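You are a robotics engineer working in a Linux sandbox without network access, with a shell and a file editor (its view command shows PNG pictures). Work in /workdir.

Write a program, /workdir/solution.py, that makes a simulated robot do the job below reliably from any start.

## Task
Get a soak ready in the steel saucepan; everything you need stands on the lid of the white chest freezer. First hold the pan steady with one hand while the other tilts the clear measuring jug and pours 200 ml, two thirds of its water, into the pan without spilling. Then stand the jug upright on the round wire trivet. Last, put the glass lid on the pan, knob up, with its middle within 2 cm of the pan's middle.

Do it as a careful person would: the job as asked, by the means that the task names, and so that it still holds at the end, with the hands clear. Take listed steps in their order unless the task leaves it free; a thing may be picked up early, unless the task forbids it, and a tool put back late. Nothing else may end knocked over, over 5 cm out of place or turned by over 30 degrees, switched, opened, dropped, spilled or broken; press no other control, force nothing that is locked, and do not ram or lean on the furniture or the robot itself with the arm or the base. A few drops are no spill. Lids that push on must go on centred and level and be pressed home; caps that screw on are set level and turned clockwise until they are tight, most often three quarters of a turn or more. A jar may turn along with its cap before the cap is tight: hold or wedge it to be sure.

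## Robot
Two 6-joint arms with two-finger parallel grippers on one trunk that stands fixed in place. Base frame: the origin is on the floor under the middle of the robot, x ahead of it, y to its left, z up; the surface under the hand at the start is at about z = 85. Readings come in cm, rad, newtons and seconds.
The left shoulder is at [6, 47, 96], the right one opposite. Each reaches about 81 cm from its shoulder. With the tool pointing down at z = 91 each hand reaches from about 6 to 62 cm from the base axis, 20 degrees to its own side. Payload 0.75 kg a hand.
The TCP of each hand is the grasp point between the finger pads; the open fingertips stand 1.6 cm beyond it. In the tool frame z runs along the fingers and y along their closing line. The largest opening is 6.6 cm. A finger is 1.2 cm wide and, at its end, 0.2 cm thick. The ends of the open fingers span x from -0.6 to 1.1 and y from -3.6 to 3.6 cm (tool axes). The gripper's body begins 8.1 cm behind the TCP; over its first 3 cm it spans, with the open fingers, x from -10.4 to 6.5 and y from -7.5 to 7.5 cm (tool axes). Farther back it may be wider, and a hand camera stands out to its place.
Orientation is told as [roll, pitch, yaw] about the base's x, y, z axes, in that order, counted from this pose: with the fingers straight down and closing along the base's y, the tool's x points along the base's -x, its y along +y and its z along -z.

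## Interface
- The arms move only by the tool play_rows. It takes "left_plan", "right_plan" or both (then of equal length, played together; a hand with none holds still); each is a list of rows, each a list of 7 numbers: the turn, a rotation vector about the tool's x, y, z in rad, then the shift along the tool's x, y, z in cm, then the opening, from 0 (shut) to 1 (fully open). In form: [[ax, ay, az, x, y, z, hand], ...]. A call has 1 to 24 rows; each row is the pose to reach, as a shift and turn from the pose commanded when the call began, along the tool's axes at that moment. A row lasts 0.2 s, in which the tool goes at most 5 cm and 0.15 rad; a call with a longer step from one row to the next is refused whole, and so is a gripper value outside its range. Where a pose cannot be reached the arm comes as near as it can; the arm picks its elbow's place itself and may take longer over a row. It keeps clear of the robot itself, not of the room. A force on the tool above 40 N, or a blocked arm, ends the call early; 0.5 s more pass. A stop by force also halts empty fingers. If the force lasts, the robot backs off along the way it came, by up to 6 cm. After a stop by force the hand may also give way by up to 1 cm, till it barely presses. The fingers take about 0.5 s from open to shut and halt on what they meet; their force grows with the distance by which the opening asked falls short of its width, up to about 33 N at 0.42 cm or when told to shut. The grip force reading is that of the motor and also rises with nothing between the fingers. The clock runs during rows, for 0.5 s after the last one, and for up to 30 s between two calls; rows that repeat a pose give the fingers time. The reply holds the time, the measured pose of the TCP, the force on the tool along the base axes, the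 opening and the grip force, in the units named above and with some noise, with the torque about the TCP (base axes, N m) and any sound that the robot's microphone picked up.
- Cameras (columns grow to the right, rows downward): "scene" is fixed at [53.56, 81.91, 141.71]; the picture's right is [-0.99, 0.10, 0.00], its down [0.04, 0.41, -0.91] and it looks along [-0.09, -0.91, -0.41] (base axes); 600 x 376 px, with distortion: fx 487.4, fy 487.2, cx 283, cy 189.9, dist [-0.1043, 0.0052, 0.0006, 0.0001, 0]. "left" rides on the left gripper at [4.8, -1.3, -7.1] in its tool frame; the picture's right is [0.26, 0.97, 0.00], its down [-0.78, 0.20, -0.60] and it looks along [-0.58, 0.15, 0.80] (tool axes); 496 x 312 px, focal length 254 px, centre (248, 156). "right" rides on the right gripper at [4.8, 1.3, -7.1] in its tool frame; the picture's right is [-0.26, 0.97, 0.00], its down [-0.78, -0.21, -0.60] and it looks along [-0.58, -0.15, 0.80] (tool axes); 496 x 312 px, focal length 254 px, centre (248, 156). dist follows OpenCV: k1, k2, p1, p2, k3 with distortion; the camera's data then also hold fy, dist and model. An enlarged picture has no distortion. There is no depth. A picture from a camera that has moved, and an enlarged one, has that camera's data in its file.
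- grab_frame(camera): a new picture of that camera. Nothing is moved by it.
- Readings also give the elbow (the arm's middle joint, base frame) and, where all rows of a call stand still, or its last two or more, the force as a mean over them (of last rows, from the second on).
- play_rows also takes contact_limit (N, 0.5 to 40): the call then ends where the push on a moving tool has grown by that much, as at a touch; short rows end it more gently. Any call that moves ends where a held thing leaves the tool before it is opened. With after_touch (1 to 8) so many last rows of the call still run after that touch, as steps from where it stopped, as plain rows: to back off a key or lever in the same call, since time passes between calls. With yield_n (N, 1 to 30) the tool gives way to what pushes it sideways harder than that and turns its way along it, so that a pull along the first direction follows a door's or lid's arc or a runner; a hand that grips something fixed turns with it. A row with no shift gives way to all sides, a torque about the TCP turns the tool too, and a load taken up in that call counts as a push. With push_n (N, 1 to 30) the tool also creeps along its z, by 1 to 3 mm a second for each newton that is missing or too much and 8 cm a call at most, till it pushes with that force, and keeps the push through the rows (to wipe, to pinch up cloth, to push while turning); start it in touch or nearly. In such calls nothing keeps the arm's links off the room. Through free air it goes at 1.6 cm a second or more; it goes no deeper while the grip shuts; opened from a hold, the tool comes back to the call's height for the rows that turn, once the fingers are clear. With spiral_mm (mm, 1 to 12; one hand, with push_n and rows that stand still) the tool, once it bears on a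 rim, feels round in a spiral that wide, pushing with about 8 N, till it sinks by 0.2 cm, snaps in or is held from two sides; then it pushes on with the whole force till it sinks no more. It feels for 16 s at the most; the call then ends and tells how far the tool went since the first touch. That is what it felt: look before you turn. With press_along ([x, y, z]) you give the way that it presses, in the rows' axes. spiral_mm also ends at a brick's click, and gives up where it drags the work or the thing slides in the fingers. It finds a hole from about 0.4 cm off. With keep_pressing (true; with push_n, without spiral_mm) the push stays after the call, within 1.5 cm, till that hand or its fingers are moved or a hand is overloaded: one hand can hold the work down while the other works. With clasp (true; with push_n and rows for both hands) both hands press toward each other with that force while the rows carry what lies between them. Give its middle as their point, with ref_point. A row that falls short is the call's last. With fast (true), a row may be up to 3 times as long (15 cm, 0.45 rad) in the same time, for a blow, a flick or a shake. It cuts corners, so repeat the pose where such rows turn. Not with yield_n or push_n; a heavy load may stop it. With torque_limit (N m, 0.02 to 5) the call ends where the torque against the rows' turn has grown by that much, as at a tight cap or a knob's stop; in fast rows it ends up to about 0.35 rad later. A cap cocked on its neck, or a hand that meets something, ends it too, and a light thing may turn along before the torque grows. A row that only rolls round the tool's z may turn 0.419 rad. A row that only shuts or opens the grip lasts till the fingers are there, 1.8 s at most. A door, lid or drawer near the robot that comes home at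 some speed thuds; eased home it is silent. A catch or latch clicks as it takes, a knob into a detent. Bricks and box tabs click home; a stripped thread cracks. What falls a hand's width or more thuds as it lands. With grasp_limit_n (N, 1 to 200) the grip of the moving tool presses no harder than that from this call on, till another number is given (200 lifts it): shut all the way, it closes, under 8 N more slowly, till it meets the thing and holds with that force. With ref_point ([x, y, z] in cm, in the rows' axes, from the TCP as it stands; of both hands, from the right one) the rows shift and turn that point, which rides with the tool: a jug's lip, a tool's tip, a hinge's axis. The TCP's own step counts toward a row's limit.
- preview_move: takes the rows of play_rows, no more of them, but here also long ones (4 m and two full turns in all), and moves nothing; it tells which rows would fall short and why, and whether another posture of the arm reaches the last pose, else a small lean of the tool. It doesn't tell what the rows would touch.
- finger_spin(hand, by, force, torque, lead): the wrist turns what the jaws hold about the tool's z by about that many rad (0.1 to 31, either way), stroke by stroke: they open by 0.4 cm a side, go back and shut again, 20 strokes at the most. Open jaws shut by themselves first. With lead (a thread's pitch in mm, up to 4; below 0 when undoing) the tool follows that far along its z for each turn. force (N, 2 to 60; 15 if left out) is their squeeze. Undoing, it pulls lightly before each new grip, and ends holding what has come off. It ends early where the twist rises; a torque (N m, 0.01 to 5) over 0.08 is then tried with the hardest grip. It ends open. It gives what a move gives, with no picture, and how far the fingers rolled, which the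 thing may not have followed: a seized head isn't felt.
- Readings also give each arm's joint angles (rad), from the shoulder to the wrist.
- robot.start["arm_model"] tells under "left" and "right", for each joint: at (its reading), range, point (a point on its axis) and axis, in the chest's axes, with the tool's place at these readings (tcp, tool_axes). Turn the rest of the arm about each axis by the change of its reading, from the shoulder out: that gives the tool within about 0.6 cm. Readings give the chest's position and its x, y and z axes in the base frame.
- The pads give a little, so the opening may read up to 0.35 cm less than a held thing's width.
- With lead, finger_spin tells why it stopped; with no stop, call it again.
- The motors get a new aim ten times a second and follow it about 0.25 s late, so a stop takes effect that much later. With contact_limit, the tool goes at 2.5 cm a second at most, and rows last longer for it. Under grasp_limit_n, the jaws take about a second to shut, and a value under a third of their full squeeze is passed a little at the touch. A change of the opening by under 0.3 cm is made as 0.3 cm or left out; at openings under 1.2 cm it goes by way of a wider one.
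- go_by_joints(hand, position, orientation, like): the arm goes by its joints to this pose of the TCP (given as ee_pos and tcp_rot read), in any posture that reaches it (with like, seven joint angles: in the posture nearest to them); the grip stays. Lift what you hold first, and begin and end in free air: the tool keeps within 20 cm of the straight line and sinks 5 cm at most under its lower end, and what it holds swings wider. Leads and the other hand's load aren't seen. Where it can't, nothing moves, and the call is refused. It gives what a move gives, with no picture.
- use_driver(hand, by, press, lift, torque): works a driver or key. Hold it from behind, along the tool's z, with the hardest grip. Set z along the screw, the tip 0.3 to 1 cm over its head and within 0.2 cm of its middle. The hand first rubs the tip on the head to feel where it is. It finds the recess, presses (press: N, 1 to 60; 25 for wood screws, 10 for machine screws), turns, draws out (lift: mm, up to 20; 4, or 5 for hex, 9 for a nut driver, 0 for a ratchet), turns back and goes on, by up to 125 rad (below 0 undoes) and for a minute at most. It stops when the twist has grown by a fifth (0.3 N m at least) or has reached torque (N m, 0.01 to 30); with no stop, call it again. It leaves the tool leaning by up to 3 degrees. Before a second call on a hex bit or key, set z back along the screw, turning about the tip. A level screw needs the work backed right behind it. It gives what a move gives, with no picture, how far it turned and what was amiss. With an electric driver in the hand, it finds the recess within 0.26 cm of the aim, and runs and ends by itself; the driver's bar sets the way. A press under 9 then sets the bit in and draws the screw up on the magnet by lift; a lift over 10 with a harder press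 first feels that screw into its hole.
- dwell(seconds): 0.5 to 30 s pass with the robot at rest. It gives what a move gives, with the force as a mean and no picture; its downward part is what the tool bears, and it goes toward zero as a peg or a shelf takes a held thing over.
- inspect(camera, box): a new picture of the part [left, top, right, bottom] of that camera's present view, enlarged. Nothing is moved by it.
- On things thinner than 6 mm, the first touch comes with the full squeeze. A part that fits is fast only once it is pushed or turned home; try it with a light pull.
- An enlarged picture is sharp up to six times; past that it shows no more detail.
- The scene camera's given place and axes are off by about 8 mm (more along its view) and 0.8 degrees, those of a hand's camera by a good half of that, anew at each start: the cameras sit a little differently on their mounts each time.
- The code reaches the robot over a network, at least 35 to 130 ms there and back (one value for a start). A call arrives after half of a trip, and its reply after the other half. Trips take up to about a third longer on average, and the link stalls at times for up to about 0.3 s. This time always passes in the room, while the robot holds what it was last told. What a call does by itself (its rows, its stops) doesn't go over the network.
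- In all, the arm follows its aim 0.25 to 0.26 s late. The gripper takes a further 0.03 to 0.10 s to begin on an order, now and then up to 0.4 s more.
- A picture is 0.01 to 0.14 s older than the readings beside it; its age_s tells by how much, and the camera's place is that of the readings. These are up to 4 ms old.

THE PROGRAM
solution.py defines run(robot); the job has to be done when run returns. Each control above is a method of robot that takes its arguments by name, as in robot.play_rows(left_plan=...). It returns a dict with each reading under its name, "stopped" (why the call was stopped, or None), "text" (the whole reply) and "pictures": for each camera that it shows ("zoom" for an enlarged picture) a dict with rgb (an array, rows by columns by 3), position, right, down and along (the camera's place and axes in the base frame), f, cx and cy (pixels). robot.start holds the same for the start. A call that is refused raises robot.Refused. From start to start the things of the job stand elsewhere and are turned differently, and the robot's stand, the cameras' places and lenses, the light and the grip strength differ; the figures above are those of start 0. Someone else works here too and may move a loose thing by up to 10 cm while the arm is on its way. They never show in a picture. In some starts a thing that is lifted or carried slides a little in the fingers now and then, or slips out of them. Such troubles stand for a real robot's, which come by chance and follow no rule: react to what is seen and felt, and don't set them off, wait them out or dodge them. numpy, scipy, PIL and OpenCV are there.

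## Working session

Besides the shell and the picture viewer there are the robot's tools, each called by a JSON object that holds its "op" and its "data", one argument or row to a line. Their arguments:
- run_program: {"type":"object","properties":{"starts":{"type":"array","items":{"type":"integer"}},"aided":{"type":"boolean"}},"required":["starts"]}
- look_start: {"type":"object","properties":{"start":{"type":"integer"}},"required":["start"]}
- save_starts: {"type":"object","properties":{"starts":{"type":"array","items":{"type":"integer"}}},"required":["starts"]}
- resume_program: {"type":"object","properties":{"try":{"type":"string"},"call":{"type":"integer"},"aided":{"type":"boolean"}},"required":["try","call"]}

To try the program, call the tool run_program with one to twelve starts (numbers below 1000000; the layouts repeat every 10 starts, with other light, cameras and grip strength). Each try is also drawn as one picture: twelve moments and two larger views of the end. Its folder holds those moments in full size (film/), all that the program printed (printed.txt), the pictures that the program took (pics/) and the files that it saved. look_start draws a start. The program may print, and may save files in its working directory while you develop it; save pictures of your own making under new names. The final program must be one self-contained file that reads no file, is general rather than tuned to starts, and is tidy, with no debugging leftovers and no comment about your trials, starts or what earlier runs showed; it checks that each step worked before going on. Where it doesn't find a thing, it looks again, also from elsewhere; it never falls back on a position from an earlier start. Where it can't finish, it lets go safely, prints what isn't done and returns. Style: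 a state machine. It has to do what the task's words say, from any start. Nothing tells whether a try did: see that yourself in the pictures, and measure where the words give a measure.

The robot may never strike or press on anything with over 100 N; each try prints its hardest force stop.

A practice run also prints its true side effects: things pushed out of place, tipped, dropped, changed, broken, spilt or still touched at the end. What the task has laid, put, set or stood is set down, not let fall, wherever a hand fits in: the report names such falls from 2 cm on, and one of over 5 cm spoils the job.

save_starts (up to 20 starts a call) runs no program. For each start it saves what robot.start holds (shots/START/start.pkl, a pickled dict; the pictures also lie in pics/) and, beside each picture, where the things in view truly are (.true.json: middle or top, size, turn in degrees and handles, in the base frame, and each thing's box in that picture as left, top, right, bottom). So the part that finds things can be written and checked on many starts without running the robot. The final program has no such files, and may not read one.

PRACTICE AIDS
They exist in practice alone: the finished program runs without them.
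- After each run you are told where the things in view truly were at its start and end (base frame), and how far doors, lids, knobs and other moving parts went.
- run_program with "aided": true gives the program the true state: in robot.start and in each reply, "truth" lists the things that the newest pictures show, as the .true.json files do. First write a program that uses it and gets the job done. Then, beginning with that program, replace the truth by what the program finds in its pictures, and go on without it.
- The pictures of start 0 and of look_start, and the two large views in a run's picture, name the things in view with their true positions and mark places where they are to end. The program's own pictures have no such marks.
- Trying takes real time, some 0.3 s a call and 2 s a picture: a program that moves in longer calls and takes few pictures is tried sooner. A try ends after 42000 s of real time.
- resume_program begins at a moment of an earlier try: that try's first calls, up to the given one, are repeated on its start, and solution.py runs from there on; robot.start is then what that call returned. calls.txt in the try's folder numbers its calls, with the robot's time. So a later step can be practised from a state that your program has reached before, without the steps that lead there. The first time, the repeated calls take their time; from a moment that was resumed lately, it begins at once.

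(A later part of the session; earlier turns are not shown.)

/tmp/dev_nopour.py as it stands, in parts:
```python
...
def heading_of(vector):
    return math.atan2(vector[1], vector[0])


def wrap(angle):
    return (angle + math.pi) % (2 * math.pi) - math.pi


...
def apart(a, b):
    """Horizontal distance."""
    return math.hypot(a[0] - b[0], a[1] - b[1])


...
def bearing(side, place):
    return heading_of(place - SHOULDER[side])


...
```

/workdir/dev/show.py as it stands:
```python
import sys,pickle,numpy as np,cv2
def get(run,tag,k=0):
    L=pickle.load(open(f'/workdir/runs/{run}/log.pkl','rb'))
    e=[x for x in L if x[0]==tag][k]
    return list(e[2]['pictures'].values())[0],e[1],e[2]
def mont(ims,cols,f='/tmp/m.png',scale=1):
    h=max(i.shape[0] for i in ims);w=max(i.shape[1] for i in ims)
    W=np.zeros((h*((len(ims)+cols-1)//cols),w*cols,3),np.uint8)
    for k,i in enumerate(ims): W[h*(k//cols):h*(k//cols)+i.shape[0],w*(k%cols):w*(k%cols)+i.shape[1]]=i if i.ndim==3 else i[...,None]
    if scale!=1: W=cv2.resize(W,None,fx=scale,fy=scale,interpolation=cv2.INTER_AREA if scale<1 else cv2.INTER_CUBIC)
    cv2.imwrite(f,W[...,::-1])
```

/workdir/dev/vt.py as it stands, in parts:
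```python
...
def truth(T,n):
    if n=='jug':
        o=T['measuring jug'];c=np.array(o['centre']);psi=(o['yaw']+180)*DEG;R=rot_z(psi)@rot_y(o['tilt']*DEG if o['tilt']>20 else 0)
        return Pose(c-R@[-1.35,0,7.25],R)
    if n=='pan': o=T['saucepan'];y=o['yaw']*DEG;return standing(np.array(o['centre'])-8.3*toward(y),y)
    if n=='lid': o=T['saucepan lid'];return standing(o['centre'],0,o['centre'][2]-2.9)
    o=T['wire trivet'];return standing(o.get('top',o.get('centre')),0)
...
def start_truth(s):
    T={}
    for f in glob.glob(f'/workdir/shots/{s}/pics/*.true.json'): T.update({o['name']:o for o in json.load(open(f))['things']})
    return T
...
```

```bash
cd /workdir && cat src/60_job*
```

```text
# ---------------------------------------------------------------- grasps, in each thing's own frame

JUG_HOLD = Pose(np.array([-JUG_BAR, -0.8, 10.0]), pointing(-90 * DEG, 10 * DEG))
JUG_SIDESTEP = np.array([-0.5, 0.0, 0.0])       # leaves the inner finger room beside the jug's wall
JUG_LOOK = Pose(np.array([-3.0, 0.0, 7.0]) - pointing(-90 * DEG, 35 * DEG) @ (28 * SIGHT + LENS["right"]),
                pointing(-90 * DEG, 35 * DEG))
PAN_HOLD = Pose(np.array([21.5, 0.0, 8.4]), pointing(math.pi, 60 * DEG))
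TAKING_HEADING, PLACING_HEADING = 38 * DEG, 48 * DEG       # of the spout, from the right arm's bearing


def knob_hold(place, back=0.0):
    """The steepest grasp of the lid's knob that is within reach, or a pose that far short of one."""
    holds = [backed(Pose((KNOB_HEIGHT + 0.15) * UP, place.R.T @ pointing(bearing("left", place.p), dip * DEG)), back)
             for dip in range(45, 19, -1)]
    return next((hold for hold in holds if stretch("left", compose(place, hold)) < EASY_REACH + 1), holds[-1])


def swung_to(place, tool, joints):
    """The left hand at a place, turned about the upright so that its wrist stays bent."""
    straight = bearing("left", place) - heading_of(tool.R[:, 2])
    options = [Pose(place, rot_z(straight - degrees * DEG) @ tool.R) for degrees in (0, 15, 30, 45)]
    return max(options, key=lambda option: min(0.8, ease("left", [option, shifted(option, -4 * UP)], joints)))


def hook_room(jug_pose, pan_place):
    """The room between the jug's handle and the pan."""
    x, y, _ = relative(pan_place, compose(jug_pose, JUG_HOLD)).p
    return min(math.hypot(x, y) - PAN_RIM, math.hypot(x - np.clip(x, 0, 25), y) - 1.3) - 1.3


def plan_turn(place, swing, pan_place, joints):
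    """A pinch of the jug's wall, and the jug's poses while it is turned by `swing` in that pinch."""
    inward = -toward(bearing("right", place.p))
    for pull, lean in itertools.product((0, 6, 12), (0, 20, -20, 35, -35)):
        plans = []
        for way in (swing, swing - math.copysign(2 * math.pi, swing)):
            poses = [Pose(place.p + 2 * UP + min(1.0, 3 * t) * pull * inward, rot_z(t * way) @ place.R)
                     for t in np.linspace(0, 1, 13)]
            if min(hook_room(pose, pan_place) for pose in poses[1:]) < min(1.0, hook_room(place, pan_place)):
                continue
            for angle, roll in itertools.product((60, 90, 120, -60, -90, -120), (90, -90)):
                pinch = Pose(5.65 * toward(angle * DEG) + 12.8 * UP,
                             rot_z(angle * DEG) @ rot_y(4 * DEG) @ turn([lean * DEG, 0, 0])
                             @ rot_z(roll * DEG) @ FINGERS_DOWN)
                path = [compose(pose, pinch) for pose in poses]
                rating = ease("right", [backed(path[0], 5)] + path + [backed(path[-1], 3)], joints)
                if rating > 0.15:
                    plans.append((rating - 0.05 * abs(way), pinch, poses))
        if plans:
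            return max(plans, key=lambda plan: plan[0])[1:]
    raise Setback("the right arm cannot turn the jug where it stands")


def plan_pour(pan_place, joints):
    """How easy the pour is for the right arm, and the heading of the spout that makes it easiest."""
    def rating(heading):
        return ease("right", [compose(pouring(pan_place, heading, degrees), JUG_HOLD)
                              for degrees in range(0, 81, 10)], joints)

    return max((rating(heading), heading)
               for heading in bearing("right", pan_place.p) + np.arange(40, 61, 4) * DEG)


def plan_pull(pan_place, joints):
    """How far to draw the pan along its handle, if at all, to bring it within reach of the pour."""
    lengths = np.arange(0.0, max(pan_place.p[0] - TABLE_CORNERS[0][0] - PAN_RIM, 1.0), 2.0)
    return max(lengths[:, None] * pan_place.R[:, 0],
               key=lambda pull: min(0.5, plan_pour(shifted(pan_place, pull), joints)[0]))


class Carry:
    """How the jug sits in the right hand, and by how much that hand's readings are off."""

    def __init__(self, tool, place):
        self.R, self.bias = tool.R.T @ place.R, np.zeros(3)

    def jug_at(self, tool):
        R = tool.R @ self.R
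        return Pose(tool.p + self.bias - R @ JUG_HOLD.p, R)

    def tool_for(self, pose):
        return Pose(pose.p + pose.R @ JUG_HOLD.p - self.bias, pose.R @ self.R.T)

    def correct(self, tool, fit, sight):
        """Take over a fit, but trust the readings more along the camera's line of sight."""
        self.R = tool.R.T @ fit.R
        miss = fit.p + fit.R @ JUG_HOLD.p - tool.p
        self.bias = miss - 0.7 * sight * (miss @ sight)


# ---------------------------------------------------------------- the job

class State(Enum):
    SURVEY = auto()
    TURN_JUG = auto()
    HOLD_PAN = auto()
    TAKE_JUG = auto()
    POUR = auto()
    MEASURE = auto()
    PLACE_JUG = auto()
    CHECK_JUG = auto()
    LEAVE_PAN = auto()
    TAKE_LID = auto()
    PLACE_LID = auto()
    CHECK_LID = auto()
    FINISH = auto()
    GIVE_UP = auto()
    END = auto()


MOST_VISITS = 7
AFTER_SETBACK = {State.POUR: State.MEASURE, State.TAKE_JUG: State.TURN_JUG, State.GIVE_UP: State.END,
                 State.FINISH: State.END}


class Job:
    """Each state is the method of its name, which returns the next state or raises Setback."""

    def __init__(self, robot):
        self.robot = robot
        self.left, self.right, self.scene = Arm(robot, "left"), Arm(robot, "right"), Scene(robot)
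        self.pan = Thing("pan", round_pan, pan, (7, 0, 6), size=16, distance=38, dip=65, sure=0.5)
        self.lid = Thing("lid", lid, lid, (0, 0, 2.5), size=8, distance=34, dip=70, sure=0.45)
        self.jug = Thing("jug", round_jug, jug, (0, 0, 7.5), size=11, distance=27, dip=90, sure=0.38)
        self.trivet = Thing("trivet", round_trivet, trivet, (0, 0, 1), size=9, distance=38, dip=70, sure=0.45)
        self.fill = self.volume = STATED_FILL
        self.carry = self.pour_heading = self.last_pour = None
        self.pan_pull, self.tilt_error, self.pours = np.zeros(3), 0.0, 0
        self.visits, self.state = Counter(), State.SURVEY
        self.undone = ["pouring the water", "standing the jug on the trivet", "putting the lid on"]

    def run(self):
        while self.state is not State.END:
            self.visits[self.state] += 1
            if self.visits[self.state] > MOST_VISITS:
                self.state = State.GIVE_UP
            try:
                self.state = getattr(self, self.state.name.lower())()
            except Setback as setback:
                print(f"{self.state.name}: {setback}")
                self.recover()
                self.state = AFTER_SETBACK.get(self.state, self.state)
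        print("Not done: " + ", ".join(self.undone) + "." if self.undone else "Done.")

    def recover(self):
        """Right the jug if it is held, and take empty hands out of the way."""
        for arm in (self.right, self.left):
            for step in (partial(self.check_grips, arm), partial(self.make_safe, arm)):
                try:
                    step()
                except Setback as setback:
                    print(f"Recovering: {setback}")

    def make_safe(self, arm):
        if arm.load is self.jug and self.carry:
            self.straighten_jug()
        elif arm.load is self.jug:
            arm.set_down(1.0)
            arm.withdraw(0.6)
        elif arm.load is None:
            arm.withdraw(0.6 if arm is self.right else 1.0)

    def check_grips(self, *arms):
        reply = self.robot.dwell(seconds=0.5)
        for arm in arms:
            arm.check_grip(reply)

    @property
    def poured(self):
        return "pouring the water" not in self.undone

    # ------------------------------------------------------------ looking

    def locate(self, thing, arm):
        """Find a thing with a hand's camera, which stays on it. Gives its fit in that arm's readings."""
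        self.scene.find(thing)
        spots = SEARCH_SPOTS
        if thing.place:
            spots = [thing.place.p] + sorted(spots, key=partial(apart, thing.place.p))
        for spot in spots:
            middle = thing.middle_at(thing.place) if spot is spots[0] and thing.place else spot + 5 * UP
            tool = viewpoint(arm.side, middle, thing.distance, thing.dip)
            if tool:
                arm.travel(tool)
                fit = search(arm.view(), thing, spot)
                if fit:
                    self.note(thing, arm, fit)
                    return fit
        raise Setback(f"the {thing.name} is nowhere to be seen")

    def note(self, thing, arm, fit):
        """Keep a hand's fit as the thing's place, on whatever it is nearest to standing on."""
        place = arm.levelled(fit)
        floors = {"jug": (0, TRIVET_HEIGHT), "lid": (0, LID_SEAT)}.get(thing.name, (0,))
        if thing is self.jug and not (self.trivet.place and apart(place.p, self.trivet.place.p) < TRIVET_RIM):
            floors = (0,)
        height = min((TABLE + floor for floor in floors), key=lambda z: abs(z - place.p[2]))
        thing.place = standing(place.p, heading_of(place.R[:, 0]), height)

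    def close_in(self, arm, thing, clarity, stations, hold):
        """Bring the open hand to a hold, looking again from each station on the way."""
        seen = thing.place
        arm.travel(compose(seen, stations[0]))
        for station in stations:
            arm.reach(compose(seen, station), passes=2, within=0.4)
            fit = track(arm.view(), thing, seen, max(0.22, 0.5 * clarity))
            if not fit and self.visits[self.state] < 3:
                raise Setback(f"the {thing.name} does not show where it was")
            seen = fit or seen
        if self.scene.shows_moved(thing):
            raise Setback(f"the {thing.name} has been moved")
        if np.linalg.norm(compose(seen, stations[-1]).p - arm.pose.p) > 0.7:
            arm.reach(compose(seen, stations[-1]), 1.0, passes=2, within=0.3)
        arm.reach(compose(seen, hold), 1.0)
        self.note(thing, arm, seen)
        self.scene.compare(thing)

    def sight_jug(self):
        """Correct the held jug's pose by the scene camera. Gives the view and the fit, or None."""
        self.right.check_grip(self.right.reply)
        guess = shifted(self.carry.jug_at(self.right.pose), self.scene.error)
        view = self.scene.zoom(self.jug, self.jug.middle_at(guess), 10.5)
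        fit = fit_near(view, partial(jug, level=None), guess, spread_of(1.3, 1.3, 3, 3))
        if fit.score < 0.27 or fit.seen < 0.35:
            return None
        self.carry.correct(self.right.pose, shifted(fit, -self.scene.error), unit(fit.p - view.eye))
        return view, fit

    def set_volume(self, volume):
        self.volume = volume
        self.jug.body, self.jug.shape = (partial(shape, level=level_of(volume)) for shape in (round_jug, jug))

    # ------------------------------------------------------------ carrying the jug

    def carry_jug(self, goal):
        """Carry the upright jug to a pose, keeping it away from the pan."""
        now, middle = self.carry.jug_at(self.right.pose), self.pan.place.p
        start = heading_of(now.R[:, 0])
        swing, poses = wrap(heading_of(goal.R[:, 0]) - start), []
        for t in np.linspace(0, 1, 2 + int(apart(now.p, goal.p) / 5))[1:-1]:
            p = now.p + t * (goal.p - now.p)
            p = p + max(0.0, 19 - apart(p, middle)) * toward(heading_of(p - middle))
            poses.append(Pose(p, rot_z(start + t * swing)))
        self.right.sweep([self.carry.tool_for(pose) for pose in poses + [goal]], 2.0)

    def tilted_tool(self, degrees):
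        return self.carry.tool_for(pouring(self.pan.place, self.pour_heading, degrees))

    def jug_tilt(self):
        return tilt_of(self.carry.jug_at(self.right.pose).R) / DEG

    def straighten_jug(self):
        if self.pour_heading is not None and self.jug_tilt() > 15:
            self.right.sweep([self.tilted_tool(degrees) for degrees in np.linspace(self.jug_tilt(), 0, 6)[1:]])

    def over_trivet(self, height, heading=PLACING_HEADING):
        place = self.trivet.place.p
        return standing(place, bearing("right", place) + heading, TABLE + TRIVET_HEIGHT + height)

    # ------------------------------------------------------------ the states

    def survey(self):
        self.left.travel(PARK["left"])
        for thing, arm in ((self.pan, self.left), (self.lid, self.left), (self.jug, self.right),
                           (self.trivet, self.right)):
            if not self.scene.find(thing):
                self.locate(thing, arm)
                arm.travel(PARK[arm.side])
        fit = self.scene.sighted.get("jug")
        if fit:
            level, clarity = water_level(self.scene.zoom(self.jug, self.jug.middle_at(fit), 10.5), fit)
            if clarity > 0.4 and volume_at(level) > ASKED:
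                self.fill = volume_at(level)
        self.set_volume(self.fill)
        return State.TURN_JUG

    def turn_jug(self):
        """Look at the jug, and turn it by its wall if the right hand cannot get at its handle."""
        arm = self.right
        self.carry = None
        self.clarity = self.locate(self.jug, arm).score
        place = self.jug.place
        swing = wrap(bearing("right", place.p) + TAKING_HEADING - heading_of(place.R[:, 0]))
        if abs(swing) < 20 * DEG:
            return State.TAKE_JUG if self.poured or self.left.load else State.HOLD_PAN
        self.let_go_of_pan()
        pinch, poses = plan_turn(place, swing, self.pan.place, arm.joints)
        arm.open(0.7)
        self.close_in(arm, self.jug, self.clarity, [backed(pinch, 5)], pinch)
        arm.grip(self.jug, (0.1, 1.0))
        held = relative(poses[0], shifted(arm.pose, 2 * UP))
        arm.reach(compose(poses[0], held), 0.8, passes=2, within=0.4)
        arm.sweep([compose(pose, held) for pose in poses[1:]], 2.0)
        arm.reach(compose(poses[-1], held), 0.8, passes=1)
        arm.check_grip(arm.reply)
        self.jug.place = shifted(poses[-1], -2 * UP)
        arm.set_down(2.0)
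        arm.withdraw(0.6)
        return State.TURN_JUG

    def hold_pan(self):
        arm = self.left
        clarity = self.locate(self.pan, arm).score
        arm.open(1.0)
        self.close_in(arm, self.pan, clarity, [backed(PAN_HOLD, by) for by in (13, 5.5)], PAN_HOLD)
        arm.grip(self.pan, (1.2, 3.2), force=15)
        self.pan_pull = plan_pull(self.pan.place, self.right.joints)
        self.slide_pan(self.pan_pull)
        return State.POUR if self.right.load else State.TAKE_JUG

    def slide_pan(self, by):
        if by.any():
            self.left.reach(shifted(self.left.pose, by), 1.0)
            self.pan.place = shifted(self.pan.place, by)
            self.scene.sighted["pan"] = shifted(self.pan.place, self.scene.error)

    def let_go_of_pan(self):
        if self.left.load is self.pan:
            pull, self.pan_pull = self.pan_pull, np.zeros(3)
            self.slide_pan(-pull)
            self.left.withdraw(1.0)
            self.left.travel(PARK["left"])

    def take_jug(self):
        arm, hold = self.right, shifted(JUG_HOLD, JUG_SIDESTEP)
        arm.open(0.65)
        self.close_in(arm, self.jug, self.clarity, [JUG_LOOK, backed(hold, 10), backed(hold, 5)], hold)
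        arm.grip(self.jug, (0.2, 1.7), -self.jug.place.R @ JUG_SIDESTEP)
        self.carry = Carry(arm.pose, self.jug.place)
        arm.reach(self.carry.tool_for(shifted(self.jug.place, 4 * UP)), 0.8, passes=2, within=0.5)
        self.sight_jug()
        return State.PLACE_JUG if self.poured else State.MEASURE if self.pours else State.POUR

    def pour(self):
        arm = self.right
        if not arm.load:
            return State.TURN_JUG
        if not self.left.load:
            return State.HOLD_PAN
        self.pour_heading = plan_pour(self.pan.place, arm.joints)[1]
        ready = ready_tilt(self.volume)
        self.carry_jug(pouring(self.pan.place, self.pour_heading, 0))
        self.sight_jug()
        arm.sweep([self.tilted_tool(degrees) for degrees in np.linspace(0, ready - 12, 5)], 2.0)
        for degrees in (ready - 6, ready):
            arm.sweep([self.tilted_tool(degrees)], 1.0)
            self.sight_jug()
        self.left.check_grip(arm.reply)

        wanted = self.fill - (ASKED + self.fill * 2 / 3) / 2
        top = top_tilt(self.volume, wanted, ready) + self.tilt_error
        tilts = pour_tilts(ready, top)
        ramp = int(np.argmax(tilts)) + 1
        before, self.last_pour, self.pours = self.volume, None, self.pours + 1
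        sag = Pose(arm.aim.p - arm.pose.p, arm.aim.R @ arm.pose.R.T)

        def aims(some):
            return [Pose(tool.p + sag.p, sag.R @ tool.R) for tool in map(self.tilted_tool, some)]

        arm.play(aims(tilts[:ramp]))
        shortfall = np.clip(top - self.jug_tilt(), -3, 3)
        arm.play(aims(tilts[ramp + 3:] + shortfall * (tilts[ramp + 3:] - ready) / (top - ready)))
        self.last_pour = before, ready, top
        self.set_volume(wanted)
        self.straighten_jug()
        return State.MEASURE

    def measure(self):
        """Read the water that is left, and pour again if too little has gone."""
        if not self.right.load:
            return State.TURN_JUG
        if not self.pours:
            return State.POUR
        for heading in (PLACING_HEADING, 25 * DEG):
            self.carry_jug(self.over_trivet(4.0, heading))
            self.check_grips(self.right)
            sighting = self.sight_jug()
            level, clarity = water_level(*sighting) if sighting else (0, 0)
            if clarity > 0.35:
                self.set_volume(volume_at(level))
                break
        print(f"Poured {self.fill - self.volume:.0f} ml.")
        if self.fill - self.volume < ASKED - SHORT_MEASURE and self.pours < 3:
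            if self.last_pour:
                before, ready, top = self.last_pour
                self.tilt_error = float(np.clip(top - top_tilt(before, self.volume, ready), -3, 6))
            return State.POUR
        self.undone.remove("pouring the water")
        return State.PLACE_JUG

    def place_jug(self):
        arm = self.right
        if not arm.load:
            return State.TURN_JUG
        for _ in range(3):
            self.scene.find(self.trivet)
            self.carry_jug(self.over_trivet(3.0))
            self.sight_jug()
            arm.reach(self.carry.tool_for(self.over_trivet(3.0)), 1.0, passes=2, within=0.4)
            if not self.scene.shows_moved(self.trivet):
                break
        arm.set_down(3.0)
        self.jug.place, self.carry = self.over_trivet(0.0), None
        arm.withdraw(0.5)
        return State.CHECK_JUG

    def check_jug(self):
        self.locate(self.jug, self.right)
        self.right.travel(PARK["right"])
        self.scene.find(self.trivet)
        if apart(self.jug.place.p, self.trivet.place.p) > 5.5:
            print("The jug is not wholly on the trivet.")
            return State.TURN_JUG
        self.undone.remove("standing the jug on the trivet")
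        return State.LEAVE_PAN

    def leave_pan(self):
        """Let go of the pan, and set the right hand's camera to watch it."""
        self.let_go_of_pan()
        self.pan_seen = self.locate(self.pan, self.right)
        return State.TAKE_LID

    def take_lid(self):
        arm = self.left
        clarity = self.locate(self.lid, arm).score
        *stations, hold = (knob_hold(self.lid.place, back) for back in (13, 6, 0))
        arm.open(1.0)
        self.close_in(arm, self.lid, clarity, stations, hold)
        arm.grip(self.lid, (2.5, 4.7))
        self.lid_hold = relative(self.lid.place, arm.pose)
        return State.PLACE_LID

    def lid_offset(self):
        """From its seat on the pan to the held lid as the right hand sees both, or None."""
        view = self.right.view()
        level = levelling(self.pan_seen.R)
        still = polish(view, pan, self.pan_seen, self.pan_seen, spread_of(0.3, 0.3, 0.5, 1))
        if still.score < 0.55 * self.pan_seen.score:
            moved = search(view, self.pan, self.pan.place.p)
            if moved and apart(moved.p, self.pan_seen.p) > 2:
                self.pan_seen = moved
                self.note(self.pan, self.right, moved)
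                raise Setback("the pan has been moved")
        held = self.left.pose.p - self.lid_hold.p[2] * UP - self.pan.place.p
        guess = Pose(self.pan_seen.p + level.T @ held, level.T)
        fit = fit_near(view, lid, guess, spread_of(1.5, 1.2, 3, 0.1))
        return level @ (fit.p - self.pan_seen.p) - LID_SEAT * UP if fit.score > 0.3 else None

    def place_lid(self):
        arm, hover = self.left, 4.0
        if not arm.load:
            return State.TAKE_LID
        seat = self.pan.place.p + (LID_SEAT + self.lid_hold.p[2]) * UP
        lifted = arm.above(arm.pose, seat[2] + hover + 1)
        arm.reach(lifted, 1.2, passes=2, within=0.8)
        target = swung_to(seat + hover * UP, arm.pose, arm.joints)
        for _ in range(4):
            arm.reach(target, 2.0, passes=2, within=0.3)
            arm.check_grip(arm.reply)
            offset = self.lid_offset()
            if offset is None or math.hypot(*offset[:2]) < 0.35:
                break
            target = Pose(arm.pose.p - offset * [1, 1, 0], target.R)
        arm.set_down(hover if offset is None else offset[2])
        self.lid.place = shifted(self.pan.place, LID_SEAT * UP)
        arm.withdraw(1.0)
        arm.travel(PARK["left"])
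        return State.CHECK_LID

    def check_lid(self):
        view = self.right.view()
        seen = fit_near(view, pan, self.pan_seen, spread_of(0.7, 0.4, 0.7, 2), 3000)
        seat = shifted(seen, LID_SEAT * seen.R[:, 2])
        fit = fit_near(view, lid, seat, spread_of(1.5, 0.8, 3, 0.1))
        x, y, z = relative(seat, fit).p
        print(f"The lid is {math.hypot(x, y):.1f} cm from the pan's middle.")
        if fit.score < 0.3 or math.hypot(x, y) > 1.2 or abs(z) > 1.5:
            return State.LEAVE_PAN
        self.undone.remove("putting the lid on")
        return State.FINISH

    def finish(self):
        self.right.travel(PARK["right"])
        return State.END

    def give_up(self):
        """Set down whatever is held, let go and clear the hands."""
        if self.right.load and self.carry:
            self.straighten_jug()
            self.carry_jug(self.over_trivet(3.0))
            self.right.set_down(3.0)
        self.right.withdraw(0.5)
        if self.left.load is self.lid:
            self.left.reach(self.left.above(self.left.pose, TABLE + 19), 1.2, passes=1)
            self.left.reach(shifted(compose(self.lid.place, self.lid_hold), 3 * UP), 1.2)
            self.left.set_down(3.0)
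        self.let_go_of_pan()
        self.left.withdraw(1.0)
        return State.END


def run(robot):
    Job(robot).run()
```

```bash
cd /workdir && cat dev/hooks.py dev/lg.py dev/vt.py; echo ------; cat dev/mock.py; ls /tmp/*.py; ls runs
```

```text
# ================================================================ development hooks
import pickle, time, traceback, builtins
np.set_printoptions(precision=2, suppress=True, linewidth=200)
LOG, TRUTH, NOTES = [], {}, []
DEV = dict(pour=True, stop=None)
#DEVFLAGS


class Spy:
    def __init__(s, robot):
        s.robot, s.start, s.Refused, s.last, s.n = robot, robot.start, robot.Refused, robot.start, 0
        TRUTH.update({o['name']: o for o in robot.start.get('truth', [])})

    def __getattr__(s, name):
        def call(**kw):
            r = getattr(s.robot, name)(**kw)
            s.n += 1
            TRUTH.update({o['name']: o for o in r.get('truth', [])})
            if 'clock' in r: s.last = r
            LOG.append(dict(kind='call', n=s.n, state=JOB[0].state.name if JOB else '', name=name, kw=kw, reply=r,
                            last={k: v for k, v in s.last.items() if k.startswith(('left', 'right', 'clock'))},
                            truth=dict(TRUTH)))
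            return r
        return call


JOB = []
DEPTH = [0]
def spy_on(name):
    inner = globals()[name]
    def outer(view, *a, **k):
        DEPTH[0] += 1
        t = time.process_time()
        try: r = inner(view, *a, **k)
        finally: DEPTH[0] -= 1
        if DEPTH[0] == 0:
            sh = a[0]; sh = getattr(getattr(sh, 'func', sh), '__name__', '')
            pl = lambda x: [pl(y) for y in x] if isinstance(x, list) else (dict(x._asdict()) if hasattr(x, '_asdict') else x)
            LOG.append(dict(kind='fit', fn=name, shape=sh, result=pl(r), eye=view.eye.copy(), cpu=time.process_time() - t,
                            args=[pl(x) for x in a if not callable(x)], state=JOB[0].state.name if JOB else '',
                            clear=np.packbits(view.clear > 0)))
        return r
    globals()[name] = outer
for _n in ('fit_near', 'find_round', 'fit_turned', 'water_level', 'polish'): spy_on(_n)


def state_hook(name):
    inner = getattr(Job, name)
    def outer(self):
        if DEV['stop'] == name: return State.END
        t = self.robot.last.get('clock')
        NOTES.append(f"{name}@{self.robot.n}/{t}")
        try: return inner(self)
        finally:
            LOG.append(dict(kind='state', name=name, truth=dict(TRUTH), error=self.scene.error.copy(), volume=self.volume, fill=self.fill,
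                            places={x.name: x.place and tuple(x.place[:2]) for x in (self.jug, self.pan, self.lid, self.trivet)}))
    setattr(Job, name, outer)
for _s in State:
    if _s is not State.END: state_hook(_s.name.lower())

_sight = Job.sight_jug
def sight_hook(self):
    before = tuple(self.carry.jug_at(self.right.pose))
    r = _sight(self)
    LOG.append(dict(kind='sight', state=self.state.name, before=before, after=tuple(self.carry.jug_at(self.right.pose)), ok=r is not None, truth=dict(TRUTH),
                    pan=tuple(self.pan.place), error=self.scene.error.copy()))
    return r
Job.sight_jug = sight_hook

if not DEV['pour']:
    top_tilt = lambda volume, wanted, ready: ready + 1.0
    SHORT_MEASURE = 1000
    _set = Job.set_volume
    Job.set_volume = lambda self, v: _set(self, self.fill)


def run(robot):
    spy = Spy(robot)
    try:
        JOB.append(Job(spy))
        JOB[0].run()
    except Exception:
        print(traceback.format_exc()[-900:])
    finally:
        print(' '.join(NOTES), spy.last.get('clock'))
        pickle.dump(LOG, open('log.pkl', 'wb'))
import sys;sys.path.insert(0,'/workdir/dev')
from vt import *
import base
def load(run): return pickle.load(open(f'/workdir/runs/{run}/log.pkl','rb'))
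def runs(pat): return [f.split('/')[-2] for f in sorted(glob.glob(f'/workdir/runs/{pat}/log.pkl'))]
def tool_of(r,h): return Pose(np.array(r[h+'_ee_pos']),base.rpy(r[h+'_tcp_rot']))
def tj(T):
    o=T['measuring jug'];c=np.array(o['centre']);h=np.array(o['handles'][0])-c;t=o['tilt']*DEG
    psi=np.arctan2(-h[1],-h[0]);e=np.arctan2(h[2],np.hypot(h[0],h[1]))-np.arctan2(.75,8.05)
    if t>35*DEG: psi=(o['yaw']+180)*DEG;e=t
    R=rot_z(psi)@rot_y(e);return Pose(c-R@[-1.35,0,7.25],R)
def tru(T,n): return tj(T) if n=='jug' else truth(T,n)
def pics(L):
    "yields (call entry, view with the mask used, fits made on it)"
    cur=None
    for e in L:
        if e['kind']=='call' and e['reply'].get('pictures'):
            if cur: yield cur
            cur=(e,[])
        elif e['kind']=='fit' and cur: cur[1].append(e)
    if cur: yield cur
def view_of(e,f=None):
    v=View(list(e['reply']['pictures'].values())[0])
    if f: v.eye=f['eye'].copy();v.clear=np.unpackbits(f['clear'])[:v.clear.size].reshape(v.clear.shape).astype(np.float32)
    return v
def res(f):
    r=f['result'];r=r[0] if isinstance(r,list) else r
    return Fit(**r) if isinstance(r,dict) else r
def trace(run,a=0,b=999,fits=True):
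    for e in load(run):
        if e['kind']=='call':
            n=e['n'];T=e['truth']
            if not a<=n<=b: continue
            r=e['reply'];kw=e['kw']
            if 'clock' in r:
                h=kw.get('hand') or('left' if 'left_plan' in kw else 'right');rows=kw.get(h+'_plan')
                print(n,e['state'],e['name'][:4],h[0],len(rows) if rows else '',r['clock'],np.array(r[h+'_ee_pos']),'gap',r[h+'_finger_gap'],'F',np.array(r[h+'_ft_force']),'q',np.delete(r[h+'_joint angles'],2),r['stopped'] or '')
            else: print(n,e['state'],e['name'],kw.get('camera'),{k.split()[-1][:3]:(o.get('centre'),o.get('yaw'),o.get('tilt')) for o in r.get('truth',[]) for k in [o['name']] if k in('measuring jug','saucepan lid')} if not fits else '')
        elif e['kind']=='fit' and a<=n<=b and fits:
            f=res(e);nm=e['shape'].replace('round_','')
            if e['fn']=='water_level': print('     water',round(volume_at(f[0])),round(f[1],2));continue
            if nm not in RS: continue
            t=tru(T,nm);print('    ',e['fn'],e['shape'],f'{f.score:.2f} {f.seen:.2f}',err(f,t)[:3],np.round(err(f,t)[3:],1),f"cpu {e['cpu']:.1f}")
if __name__=='__main__': trace(sys.argv[1],*map(int,sys.argv[2:]))
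import sys,glob,pickle,time,os
sys.path.insert(0,'/workdir/dev')
for f in sorted(glob.glob('/workdir/src/[1-6]*.py')): exec(compile(open(f).read(),f,'exec'))
from show import mont
np.set_printoptions(precision=2,suppress=True,linewidth=170)
def draw(view,shape,pose,s=1,im=None):
    if im is None:
        im=np.clip(view.rgb*1.15,0,255).astype(np.uint8);im[view.clear==0,2]=120
        im=cv2.resize(im,None,fx=s,fy=s,interpolation=cv2.INTER_CUBIC)
    o=Outline(view,shape(eye_of(view,pose)));_,px,n=o.place(pose.p[None],pose.R[None]);r=o.response(px,n,1.0)[0]
    for u,v in zip(px[0],r):
        if abs(u).max()<3000: cv2.circle(im,tuple(np.round((u+.5)*s*8-4).astype(int)),8,(0,255,0) if v>.25 else (255,0,255),-1,cv2.LINE_AA,3)
    return im
def entries(tag,runs='007*'):
    for f in sorted(glob.glob(f'/workdir/runs/{runs}/log.pkl')):
        for e in pickle.load(open(f,'rb')):
            if e[0]==tag: yield f.split('/')[-2],list(e[2]['pictures'].values())[0],e[2],(e[3] if len(e)>3 else {o['name']:o for o in e[2]['truth']})
def truth(T,n):
    if n=='jug':
        o=T['measuring jug'];c=np.array(o['centre']);psi=(o['yaw']+180)*DEG;R=rot_z(psi)@rot_y(o['tilt']*DEG if o['tilt']>20 else 0)
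        return Pose(c-R@[-1.35,0,7.25],R)
    if n=='pan': o=T['saucepan'];y=o['yaw']*DEG;return standing(np.array(o['centre'])-8.3*toward(y),y)
    if n=='lid': o=T['saucepan lid'];return standing(o['centre'],0,o['centre'][2]-2.9)
    o=T['wire trivet'];return standing(o.get('top',o.get('centre')),0)
TRY=0
def err(f,t): return np.r_[f.p-t.p,turn_of(f.R@t.R.T)/DEG]
import base
def hand_entries(tag,runs='007*'):
    for f in sorted(glob.glob(f'/workdir/runs/{runs}/log.pkl')):
        for e in pickle.load(open(f,'rb')):
            if e[0]==tag:
                h,pic=list(e[2]['pictures'].items())[0];r=e[1]
                yield f.split('/')[-2],pic,h,Pose(np.array(r[h+'_ee_pos']),base.rpy(r[h+'_tcp_rot'])),r[h+'_finger_gap'],(e[3] if len(e)>3 else {o['name']:o for o in e[2]['truth']})
def start_of(s): return pickle.load(open(f'/workdir/shots/{s}/start.pkl','rb'))
_off={}
def cam_offset(s,h):
    if (s,h) not in _off:
        S=start_of(s);v=View(S['pictures'][h]);tcp=Pose(np.array(S[h+'_ee_pos']),base.rpy(S[h+'_tcp_rot']))
        f=fit_near(v,lambda e:fingers(6.6),tcp,spread_of(.4,.4,.2,.2),1500);_off[s,h]=relative(tcp,f).p
    return _off[s,h]
def hviews(tag,runs='007*'):
    for run,pic,h,tcp,g,T in hand_entries(tag,runs):
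        v=View(pic);v.eye=v.eye-tcp.R@cam_offset(int(run.split('start')[1]),h)
        for b in finger_bodies(g): v.hide(tcp.p+b@tcp.R.T,4)
        yield run,v,tcp,T
import json
def start_truth(s):
    T={}
    for f in glob.glob(f'/workdir/shots/{s}/pics/*.true.json'): T.update({o['name']:o for o in json.load(open(f))['things']})
    return T
def start_view(s,h):
    S=start_of(s);v=View(S['pictures'][h]);tcp=Pose(np.array(S[h+'_ee_pos']),base.rpy(S[h+'_tcp_rot']))
    v.eye=v.eye-tcp.R@cam_offset(s,h)
    for b in finger_bodies(6.6): v.hide(tcp.p+b@tcp.R.T,4)
    return v
RS={'jug':round_jug,'pan':round_pan,'lid':lid,'trivet':round_trivet};FS={'jug':jug,'pan':pan,'lid':lid,'trivet':trivet}
def dh(f,t): return wrap(heading_of(f.R[:,0])-heading_of(t.R[:,0]))/DEG
------
"""Kinematic stand-in for the robot: catches plain errors and unreachable moves in the state machine."""
import sys;sys.path.insert(0,'/workdir/dev')
import vt
from vt import *
import base
class Refused(Exception): pass
class Mock:
    Refused=Refused
    def __init__(s,start,events=None):
        s.S=start_of(start);s.start=s.S;T=start_truth(start);s.W={n:truth(T,n) for n in('jug','pan','lid','trivet')}
        s.W['jug']=standing(s.W['jug'].p,heading_of(s.W['jug'].R[:,0]));s.vol=300
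        s.aim={h:Pose(np.array(s.S[h+'_ee_pos']),base.rpy(s.S[h+'_tcp_rot'])) for h in('left','right')};s.pose=dict(s.aim)
        s.q={h:np.delete(s.S[h+'_joint angles'],2) for h in s.aim};s.gap={h:6.6 for h in s.aim};s.held={h:None for h in s.aim};s.t=0;s.F={h:0 for h in s.aim};s.n=0
        s.events=events or {};s.worst=[0,9,9];s.cam=None
    def reply(s,stopped=None):
        r={'stopped':stopped,'clock':s.t}
        for h in s.aim:
            r.update({h+'_ee_pos':s.pose[h].p,h+'_tcp_rot':base.to_rpy(s.pose[h].R),h+'_ft_force':[0,0,s.F[h]],h+'_finger_gap':s.gap[h],h+'_joint angles':np.insert(s.q[h],2,0)})
        return r
    def go(s,h,P,smooth=True):
        s.aim[h]=P;s.F[h]=0
        if s.held[h]:
            n,rel=s.held[h];o=compose(P,rel)
            floor=85+(1.5 if n=='jug' and apart(o.p,s.W['trivet'].p)<11 else 8.6 if n=='lid' and apart(o.p,s.W['pan'].p)<5 else 0)
            if o.p[2]<floor: s.F[h]=6*(floor-o.p[2]);P=shifted(P,(floor-o.p[2])*UP)
            s.W[n]=compose(P,rel)
            if n=='jug':
                hs=np.linspace(0,4,21);d=tilt_of(o.R)/DEG
                if d>30:
                    for _ in range(2): hd=np.interp(s.vol,retained(d,hs),hs);s.vol-=.1*OUTFLOW*hd**2/(1+.1*hd)
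        o=postures(h,P)
        if not o: print('  UNREACHABLE',h,s.job.state.name,P.p,round(stretch(h,P),1));s.pose[h]=P;return
        q=min(o,key=lambda q:np.abs(q-s.q[h]).sum())
        if smooth and np.abs(q-s.q[h]).max()>.6: print('  JUMP',h,s.job.state.name,s.q[h],q)
        if (stretch(h,P)>58 or leeway(q)<.15 or abs(q[4])<.15) and getattr(s,'said',0)!=(h,s.job.state): s.said=(h,s.job.state);print('  tight',h,s.job.state.name,P.p,round(stretch(h,P),1),q)
        s.worst=[max(s.worst[0],stretch(h,P)),min(s.worst[1],leeway(q)),min(s.worst[2],abs(q[4]))]
        s.q[h]=q;s.pose[h]=P
    def play_rows(s,left_plan=None,right_plan=None,**k):
        h='left' if left_plan else 'right';rows=np.array(left_plan or right_plan);a=s.aim[h];last=a;assert len(rows)<=24
        s.n+=1;key=(s.job.state.name,s.job.visits[s.job.state]);s.cnt=getattr(s,'cnt',Counter());s.cnt[key]+=1
        ev=s.events.get(key+(s.cnt[key],))
        if ev and ev(s,h): return s.reply('mock stop')
        for r in rows:
            P=compose(a,Pose(r[3:6],turn(r[:3])));d=relative(last,P)
            if np.linalg.norm(d.p)>5 or np.linalg.norm(turn_of(d.R))>.15: raise Refused('long row')
            s.go(h,P);last=P;s.t+=.2
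        s.t+=.6
        if h=='right' and s.job.state.name=='POUR':
            for _ in range(3): s.go(h,P)
        if rows[-1,6]>0: s.gap[h]=6.6*rows[-1,6];s.held[h]=None
        elif not s.held[h] and s.gap[h]>0:
            s.gap[h]=0
            for n,pt,g in(('jug',JUG_HOLD.p,1),('pan',PAN_HOLD.p,2.2),('lid',5.2*UP,3.9),('jug',None,.3)):
                loc=relative(s.W[n],s.pose[h]).p
                if (np.linalg.norm(loc-pt)<2 if pt is not None else abs(np.hypot(*loc[:2])-5.65)<1.5 and 11<loc[2]<15):
                    s.gap[h]=g;s.held[h]=n,relative(s.pose[h],s.W[n]);break
        return s.reply()
    def go_by_joints(s,hand,position,orientation,like):
        assert len(like)==7
        s.go(hand,Pose(np.array(position),base.rpy(orientation)),False);s.t+=2.5;return s.reply()
    def dwell(s,seconds): s.t+=seconds;return s.reply()
    def grab_frame(s,camera): s.cam=camera;return {'pictures':{camera:s.S['pictures'][camera]}}
    def inspect(s,camera,box): return {'pictures':{'zoom':s.S['pictures']['scene']}}
def trial(start,events=None,prep=None):
    m=Mock(start,events);G=vt.__dict__
    if prep: prep(m)
    def of(shape):
        n=getattr(shape,'func',shape).__name__.replace('round_','');return n
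    def near(view,shape,guess,spread,tries=0):
        n=of(shape)
        if n not in m.W: return Fit(guess.p,guess.R,.7,1)
        o=m.W[n];return Fit(o.p,o.R,.7,1) if np.linalg.norm(o.p-guess.p)<2.5*spread[0]+1 else Fit(guess.p,guess.R,.1,1)
    G['fit_near']=near;G['polish']=lambda v,sh,p,g,sp:near(v,sh,g,sp)
    G['find_round']=lambda v,sh,lo,hi,hs,sp:[(lambda o:Fit(o.p,o.R,.7,1) if np.all(o.p[:2]>lo)and np.all(o.p[:2]<hi) else Fit(np.r_[lo,85.],np.eye(3),.1,1))(m.W[of(sh)])]
    G['fit_turned']=lambda v,sh,b,g,sp:[b]
    G['water_level']=lambda v,p:(level_of(m.vol),.6)
    m.job=Job(m);m.job.run()
    print(start,'t',round(m.t),'vol',round(m.vol),'jug',m.W['jug'].p-m.W['trivet'].p,'lid',m.W['lid'].p-m.W['pan'].p,'worst',np.array(m.worst),{k.name:v for k,v in m.job.visits.items() if v>1})
    return m
if __name__=='__main__':
    for s in range(10): trial(s)
/tmp/a.py
/tmp/b.py
/tmp/body.py
/tmp/c.py
/tmp/d.py
/tmp/dev_nopour.py
/tmp/e.py
/tmp/ev.py
/tmp/f.py
/tmp/p.py
/tmp/w.py
002_start9
003_start9
004_start1
005_start0
006_start0
006_start1
006_start2
006_start4
007_start12
007_start16
007_start17
007_start18
007_start3
007_start5
007_start8
007_start9
008_start100
008_start101
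008_start102
008_start103
008_start104
008_start105
008_start106
008_start107
008_start108
008_start109
009_start102
010_start102
011_start102
012_start102
013_start102
014_start102
015_start108
```

```bash
cd /workdir && for f in a c d e f; do echo "--- $f"; cat /tmp/$f.py; done; ls runs/008_start100 | head; ls runs/008_start100/pics | wc -l
```

```text
--- a
import sys;sys.path.insert(0,'/workdir/dev')
from lg import *
run=sys.argv[1];ns=list(map(int,sys.argv[2:]))
ims=[]
for e,fs in pics(load(run)):
    if e['n'] in ns:
        im=list(e['reply']['pictures'].values())[0]['rgb'].copy();o=e['truth']['measuring jug']
        cv2.putText(im,f"{e['n']} {e['state']} tilt {o['tilt']}",(5,20),0,.6,(255,255,0),2);ims.append(im)
mont(ims,3 if len(ims)>4 else 2,scale=.85 if len(ims)>4 else 1)
--- c
import sys;sys.path.insert(0,'/workdir/dev')
from lg import *
for run in runs(sys.argv[1]):
    L=load(run);out=[];R0=None
    for e in L:
        if e['kind']=='call': last=e
        if e['kind']=='state' and e['name']=='survey': out.append(f"fill {e['fill']:.0f}")
        if e['kind']=='fit' and e['fn']=='water_level' and e['state']=='MEASURE': out.append(f"W{volume_at(e['result'][0]):.0f}/{e['result'][1]:.2f}")
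        if e['kind']=='sight':
            tool=tool_of(last['last'],'right');A=Pose(*e['after']);B=Pose(*e['before'])
            d=turn_of(B.R.T@A.R)/DEG
            out.append(f"{last['n']}:t{e['truth']['measuring jug']['tilt']} g{last['last']['right_finger_gap']:.2f} "+(f"[{d[0]:.0f} {d[1]:.0f} {d[2]:.0f}]" if e['ok'] else 'x'))
    print(run[-3:],' | '.join(out))
--- d
import sys;sys.path.insert(0,'/workdir/dev')
from lg import *
for run in runs(sys.argv[1]):
    print(run)
    for e in load(run):
        if e['kind']!='call' or e['state'] not in('TAKE_JUG','POUR','MEASURE','PLACE_JUG'): continue
        r=e['reply']
        for o in r.get('truth',[]):
            if o['name']=='measuring jug' and e['last']['right_finger_gap']<2 and r.get('pictures'):
                t=tool_of(e['last'],'right')
                print('  ',e['n'],e['state'][:5],e['last']['clock'],'gap',e['last']['right_finger_gap'],'gf',e['last']['right_finger_force'],'handle',t.R.T@(np.array(o['handles'][0])-t.p),'centre',t.R.T@(np.array(o['centre'])-t.p),'tilt',o['tilt'],'tq',np.array(e['last']['right_ft_torque']))
--- e
import sys;sys.path.insert(0,'/workdir/dev')
from lg import *
run=sys.argv[1];a,b=map(int,sys.argv[2:4]);h=sys.argv[4] if len(sys.argv)>4 else 'right';nm=sys.argv[5] if len(sys.argv)>5 else 'measuring jug'
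for e in load(run):
    if e['kind']!='call' or not a<=e['n']<=b: continue
    r=e['reply'];t=tool_of(e['last'],h);o=[o for o in r.get('truth',[]) if o['name']==nm];o=o[0] if o else None
    rows=e['kw'].get(h+'_plan')
    print(e['n'],e['state'][:7],e['name'][:5],len(rows) if rows else '',e['last']['clock'],t.p,'gap',e['last'][h+'_finger_gap'],'gf',e['last'][h+'_finger_force'],
      *( ['c',o['centre'],'in',t.R.T@(np.array(o['centre'])-t.p),'tilt',o['tilt'],'foot',o.get('foot_top_z')] if o else []),r.get('stopped') or '',r.get('sound',''))
--- f
import sys;sys.path.insert(0,'/workdir/dev')
from lg import *
for run in runs(sys.argv[1]):
    L=load(run);seen=None;out=[]
    for e,fs in pics(L):
        if e['kw'].get('camera')!='right' or e['state'] not in('LEAVE_PAN','PLACE_LID','CHECK_LID') or not fs: continue
        T=e['truth'];tp=truth(T,'pan');tl=truth(T,'lid')
        if e['state']=='LEAVE_PAN':
            seen=res(fs[-1]);v=view_of(e,fs[-1]);d=tp.p+9*UP-v.eye
            out.append(f"eye dip {np.degrees(np.arctan2(-d[2],np.hypot(*d[:2]))):.0f} head {np.degrees(heading_of(d)):.0f} dist {np.linalg.norm(d):.0f} panerr {err(seen,tp)[:3]} {np.round(err(seen,tp)[3:],1)}");continue
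        f=res(fs[-1]);lv=levelling(seen.R)
        m=lv@(f.p-seen.p)-LID_SEAT*UP;t=tl.p-tp.p-LID_SEAT*UP
        out.append(f"   {e['n']} {e['state'][:5]} s{f.score:.2f} true {t} err {m-t} tilt {T['saucepan lid']['tilt']} fit tilt {tilt_of(lv@f.R)/DEG:.0f}")
    print(run,'\n'.join(out[:2]+out[-2:]))
calls.txt
film
film.png
log.pkl
pics
printed.txt
solution.py
102
```

View /workdir/runs/008_start103/film.png

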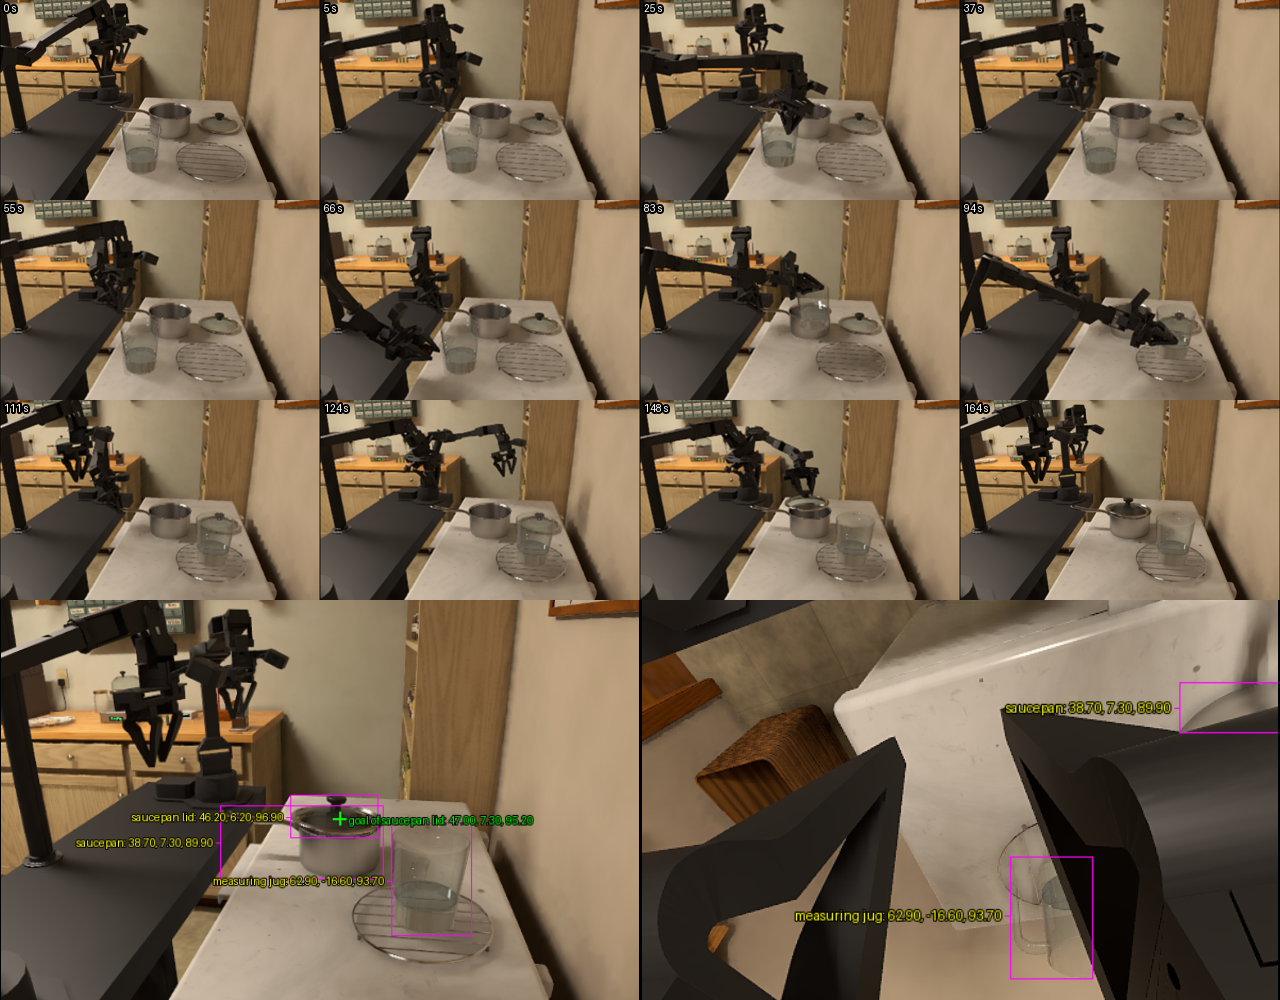

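```bash
cd /workdir && cat > /tmp/lay.py <<'E'
import sys;sys.path.insert(0,'/workdir/dev')
from lg import *
for s in range(20):
    T=start_truth(s);j=truth(T,'jug');p=truth(T,'pan');l=truth(T,'lid');t=truth(T,'trivet')
    h=heading_of(j.R[:,0]);b=bearing('right',j.p)
    print(s,'jug',j.p[:2],'spout',round(h/DEG),'handle',round(wrap(h+np.pi)/DEG),'bear',round(b/DEG),'swing',round(wrap(b+TAKING_HEADING-h)/DEG),'pan',p.p[:2],round(heading_of(p.R[:,0])/DEG),'pan dir',round(heading_of(p.p-j.p)/DEG),round(apart(p.p,j.p),1),'lid',l.p[:2],'triv',t.p[:2],round(heading_of(t.p-j.p)/DEG),round(apart(t.p,j.p),1))
E
python3 /tmp/lay.py
```

```text
0 jug [ 39.99 -16.71] spout 73 handle -107 bear 42 swing 7 pan [47.  12.2] 180 pan dir 76 29.7 lid [72.1 14. ] triv [ 63. -10.] 16 24.0
1 jug [34.41 -7.46] spout 98 handle -82 bear 54 swing -6 pan [47.  12.3] -180 pan dir 58 23.4 lid [70.8 18.1] triv [ 63. -10.] -5 28.7
2 jug [ 37.11 -11.27] spout 81 handle -99 bear 49 swing 6 pan [47.   7.2] 180 pan dir 62 20.9 lid [71.9 20.4] triv [ 63. -15.] -8 26.2
3 jug [ 40.55 -20.21] spout -22 handle 158 bear 38 swing 98 pan [47.   7.2] 180 pan dir 77 28.2 lid [68.2 14.4] triv [ 63. -15.] 13 23.0
4 jug [35.31 -7.57] spout 81 handle -99 bear 53 swing 10 pan [47.  12.2] 180 pan dir 59 23.0 lid [67.9 15.4] triv [ 63. -10.] -5 27.8
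5 jug [42.85 -9.45] spout -88 handle 92 bear 46 swing 172 pan [47.  12.2] 180 pan dir 79 22.0 lid [72.1 22.9] triv [ 63. -10.] -2 20.2
6 jug [ 37.97 -19.4 ] spout 74 handle -106 bear 41 swing 5 pan [47.   2.2] 180 pan dir 67 23.4 lid [70.4 11.5] triv [ 63. -20.] -1 25.0
7 jug [ 40.57 -15.46] spout 113 handle -67 bear 42 swing -33 pan [47.  12.3] -180 pan dir 77 28.5 lid [70.  26.1] triv [ 63. -10.] 14 23.1
8 jug [ 38.72 -13.28] spout -12 handle 168 bear 46 swing 96 pan [47.  12.2] 180 pan dir 72 26.8 lid [69. 27.] triv [ 63. -10.] 8 24.5
9 jug [ 40.73 -11.55] spout 24 handle -156 bear 46 swing 60 pan [47.   7.2] 180 pan dir 72 19.8 lid [69.4 17.8] triv [ 63. -15.] -9 22.5
10 jug [ 39.99 -16.71] spout 73 handle -107 bear 42 swing 7 pan [47.  12.2] 180 pan dir 76 29.7 lid [72.1 14. ] triv [ 63. -10.] 16 24.0
11 jug [34.41 -7.46] spout 98 handle -82 bear 54 swing -6 pan [47.  12.3] -180 pan dir 58 23.4 lid [70.8 18.1] triv [ 63. -10.] -5 28.7
12 jug [ 37.11 -11.27] spout 81 handle -99 bear 49 swing 6 pan [47.   7.2] 180 pan dir 62 20.9 lid [71.9 20.4] triv [ 63. -15.] -8 26.2
13 jug [ 40.55 -20.11] spout -22 handle 158 bear 38 swing 98 pan [47.   7.3] -180 pan dir 77 28.2 lid [68.2 14.4] triv [ 63. -15.] 13 23.0
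14 jug [35.31 -7.47] spout 81 handle -99 bear 53 swing 10 pan [47.  12.3] -180 pan dir 59 23.0 lid [67.9 15.4] triv [ 63. -10.] -5 27.8
15 jug [42.85 -9.35] spout -88 handle 92 bear 46 swing 172 pan [47.  12.3] -180 pan dir 79 22.0 lid [72.1 22.9] triv [ 63. -10.] -2 20.2
16 jug [ 37.97 -19.4 ] spout 74 handle -106 bear 41 swing 5 pan [47.   2.2] 180 pan dir 67 23.4 lid [70.4 11.5] triv [ 63. -20.] -1 25.0
17 jug [ 40.57 -15.46] spout 113 handle -67 bear 42 swing -33 pan [47.  12.3] -180 pan dir 77 28.5 lid [70.  26.1] triv [ 63. -10.] 14 23.1
18 jug [ 38.72 -13.28] spout -12 handle 168 bear 46 swing 96 pan [47.  12.3] -180 pan dir 72 26.9 lid [69. 27.] triv [ 63. -10.] 8 24.5
19 jug [ 40.73 -11.55] spout 24 handle -156 bear 46 swing 60 pan [47.   7.2] 180 pan dir 72 19.8 lid [69.4 17.8] triv [ 63. -15.] -9 22.5
```

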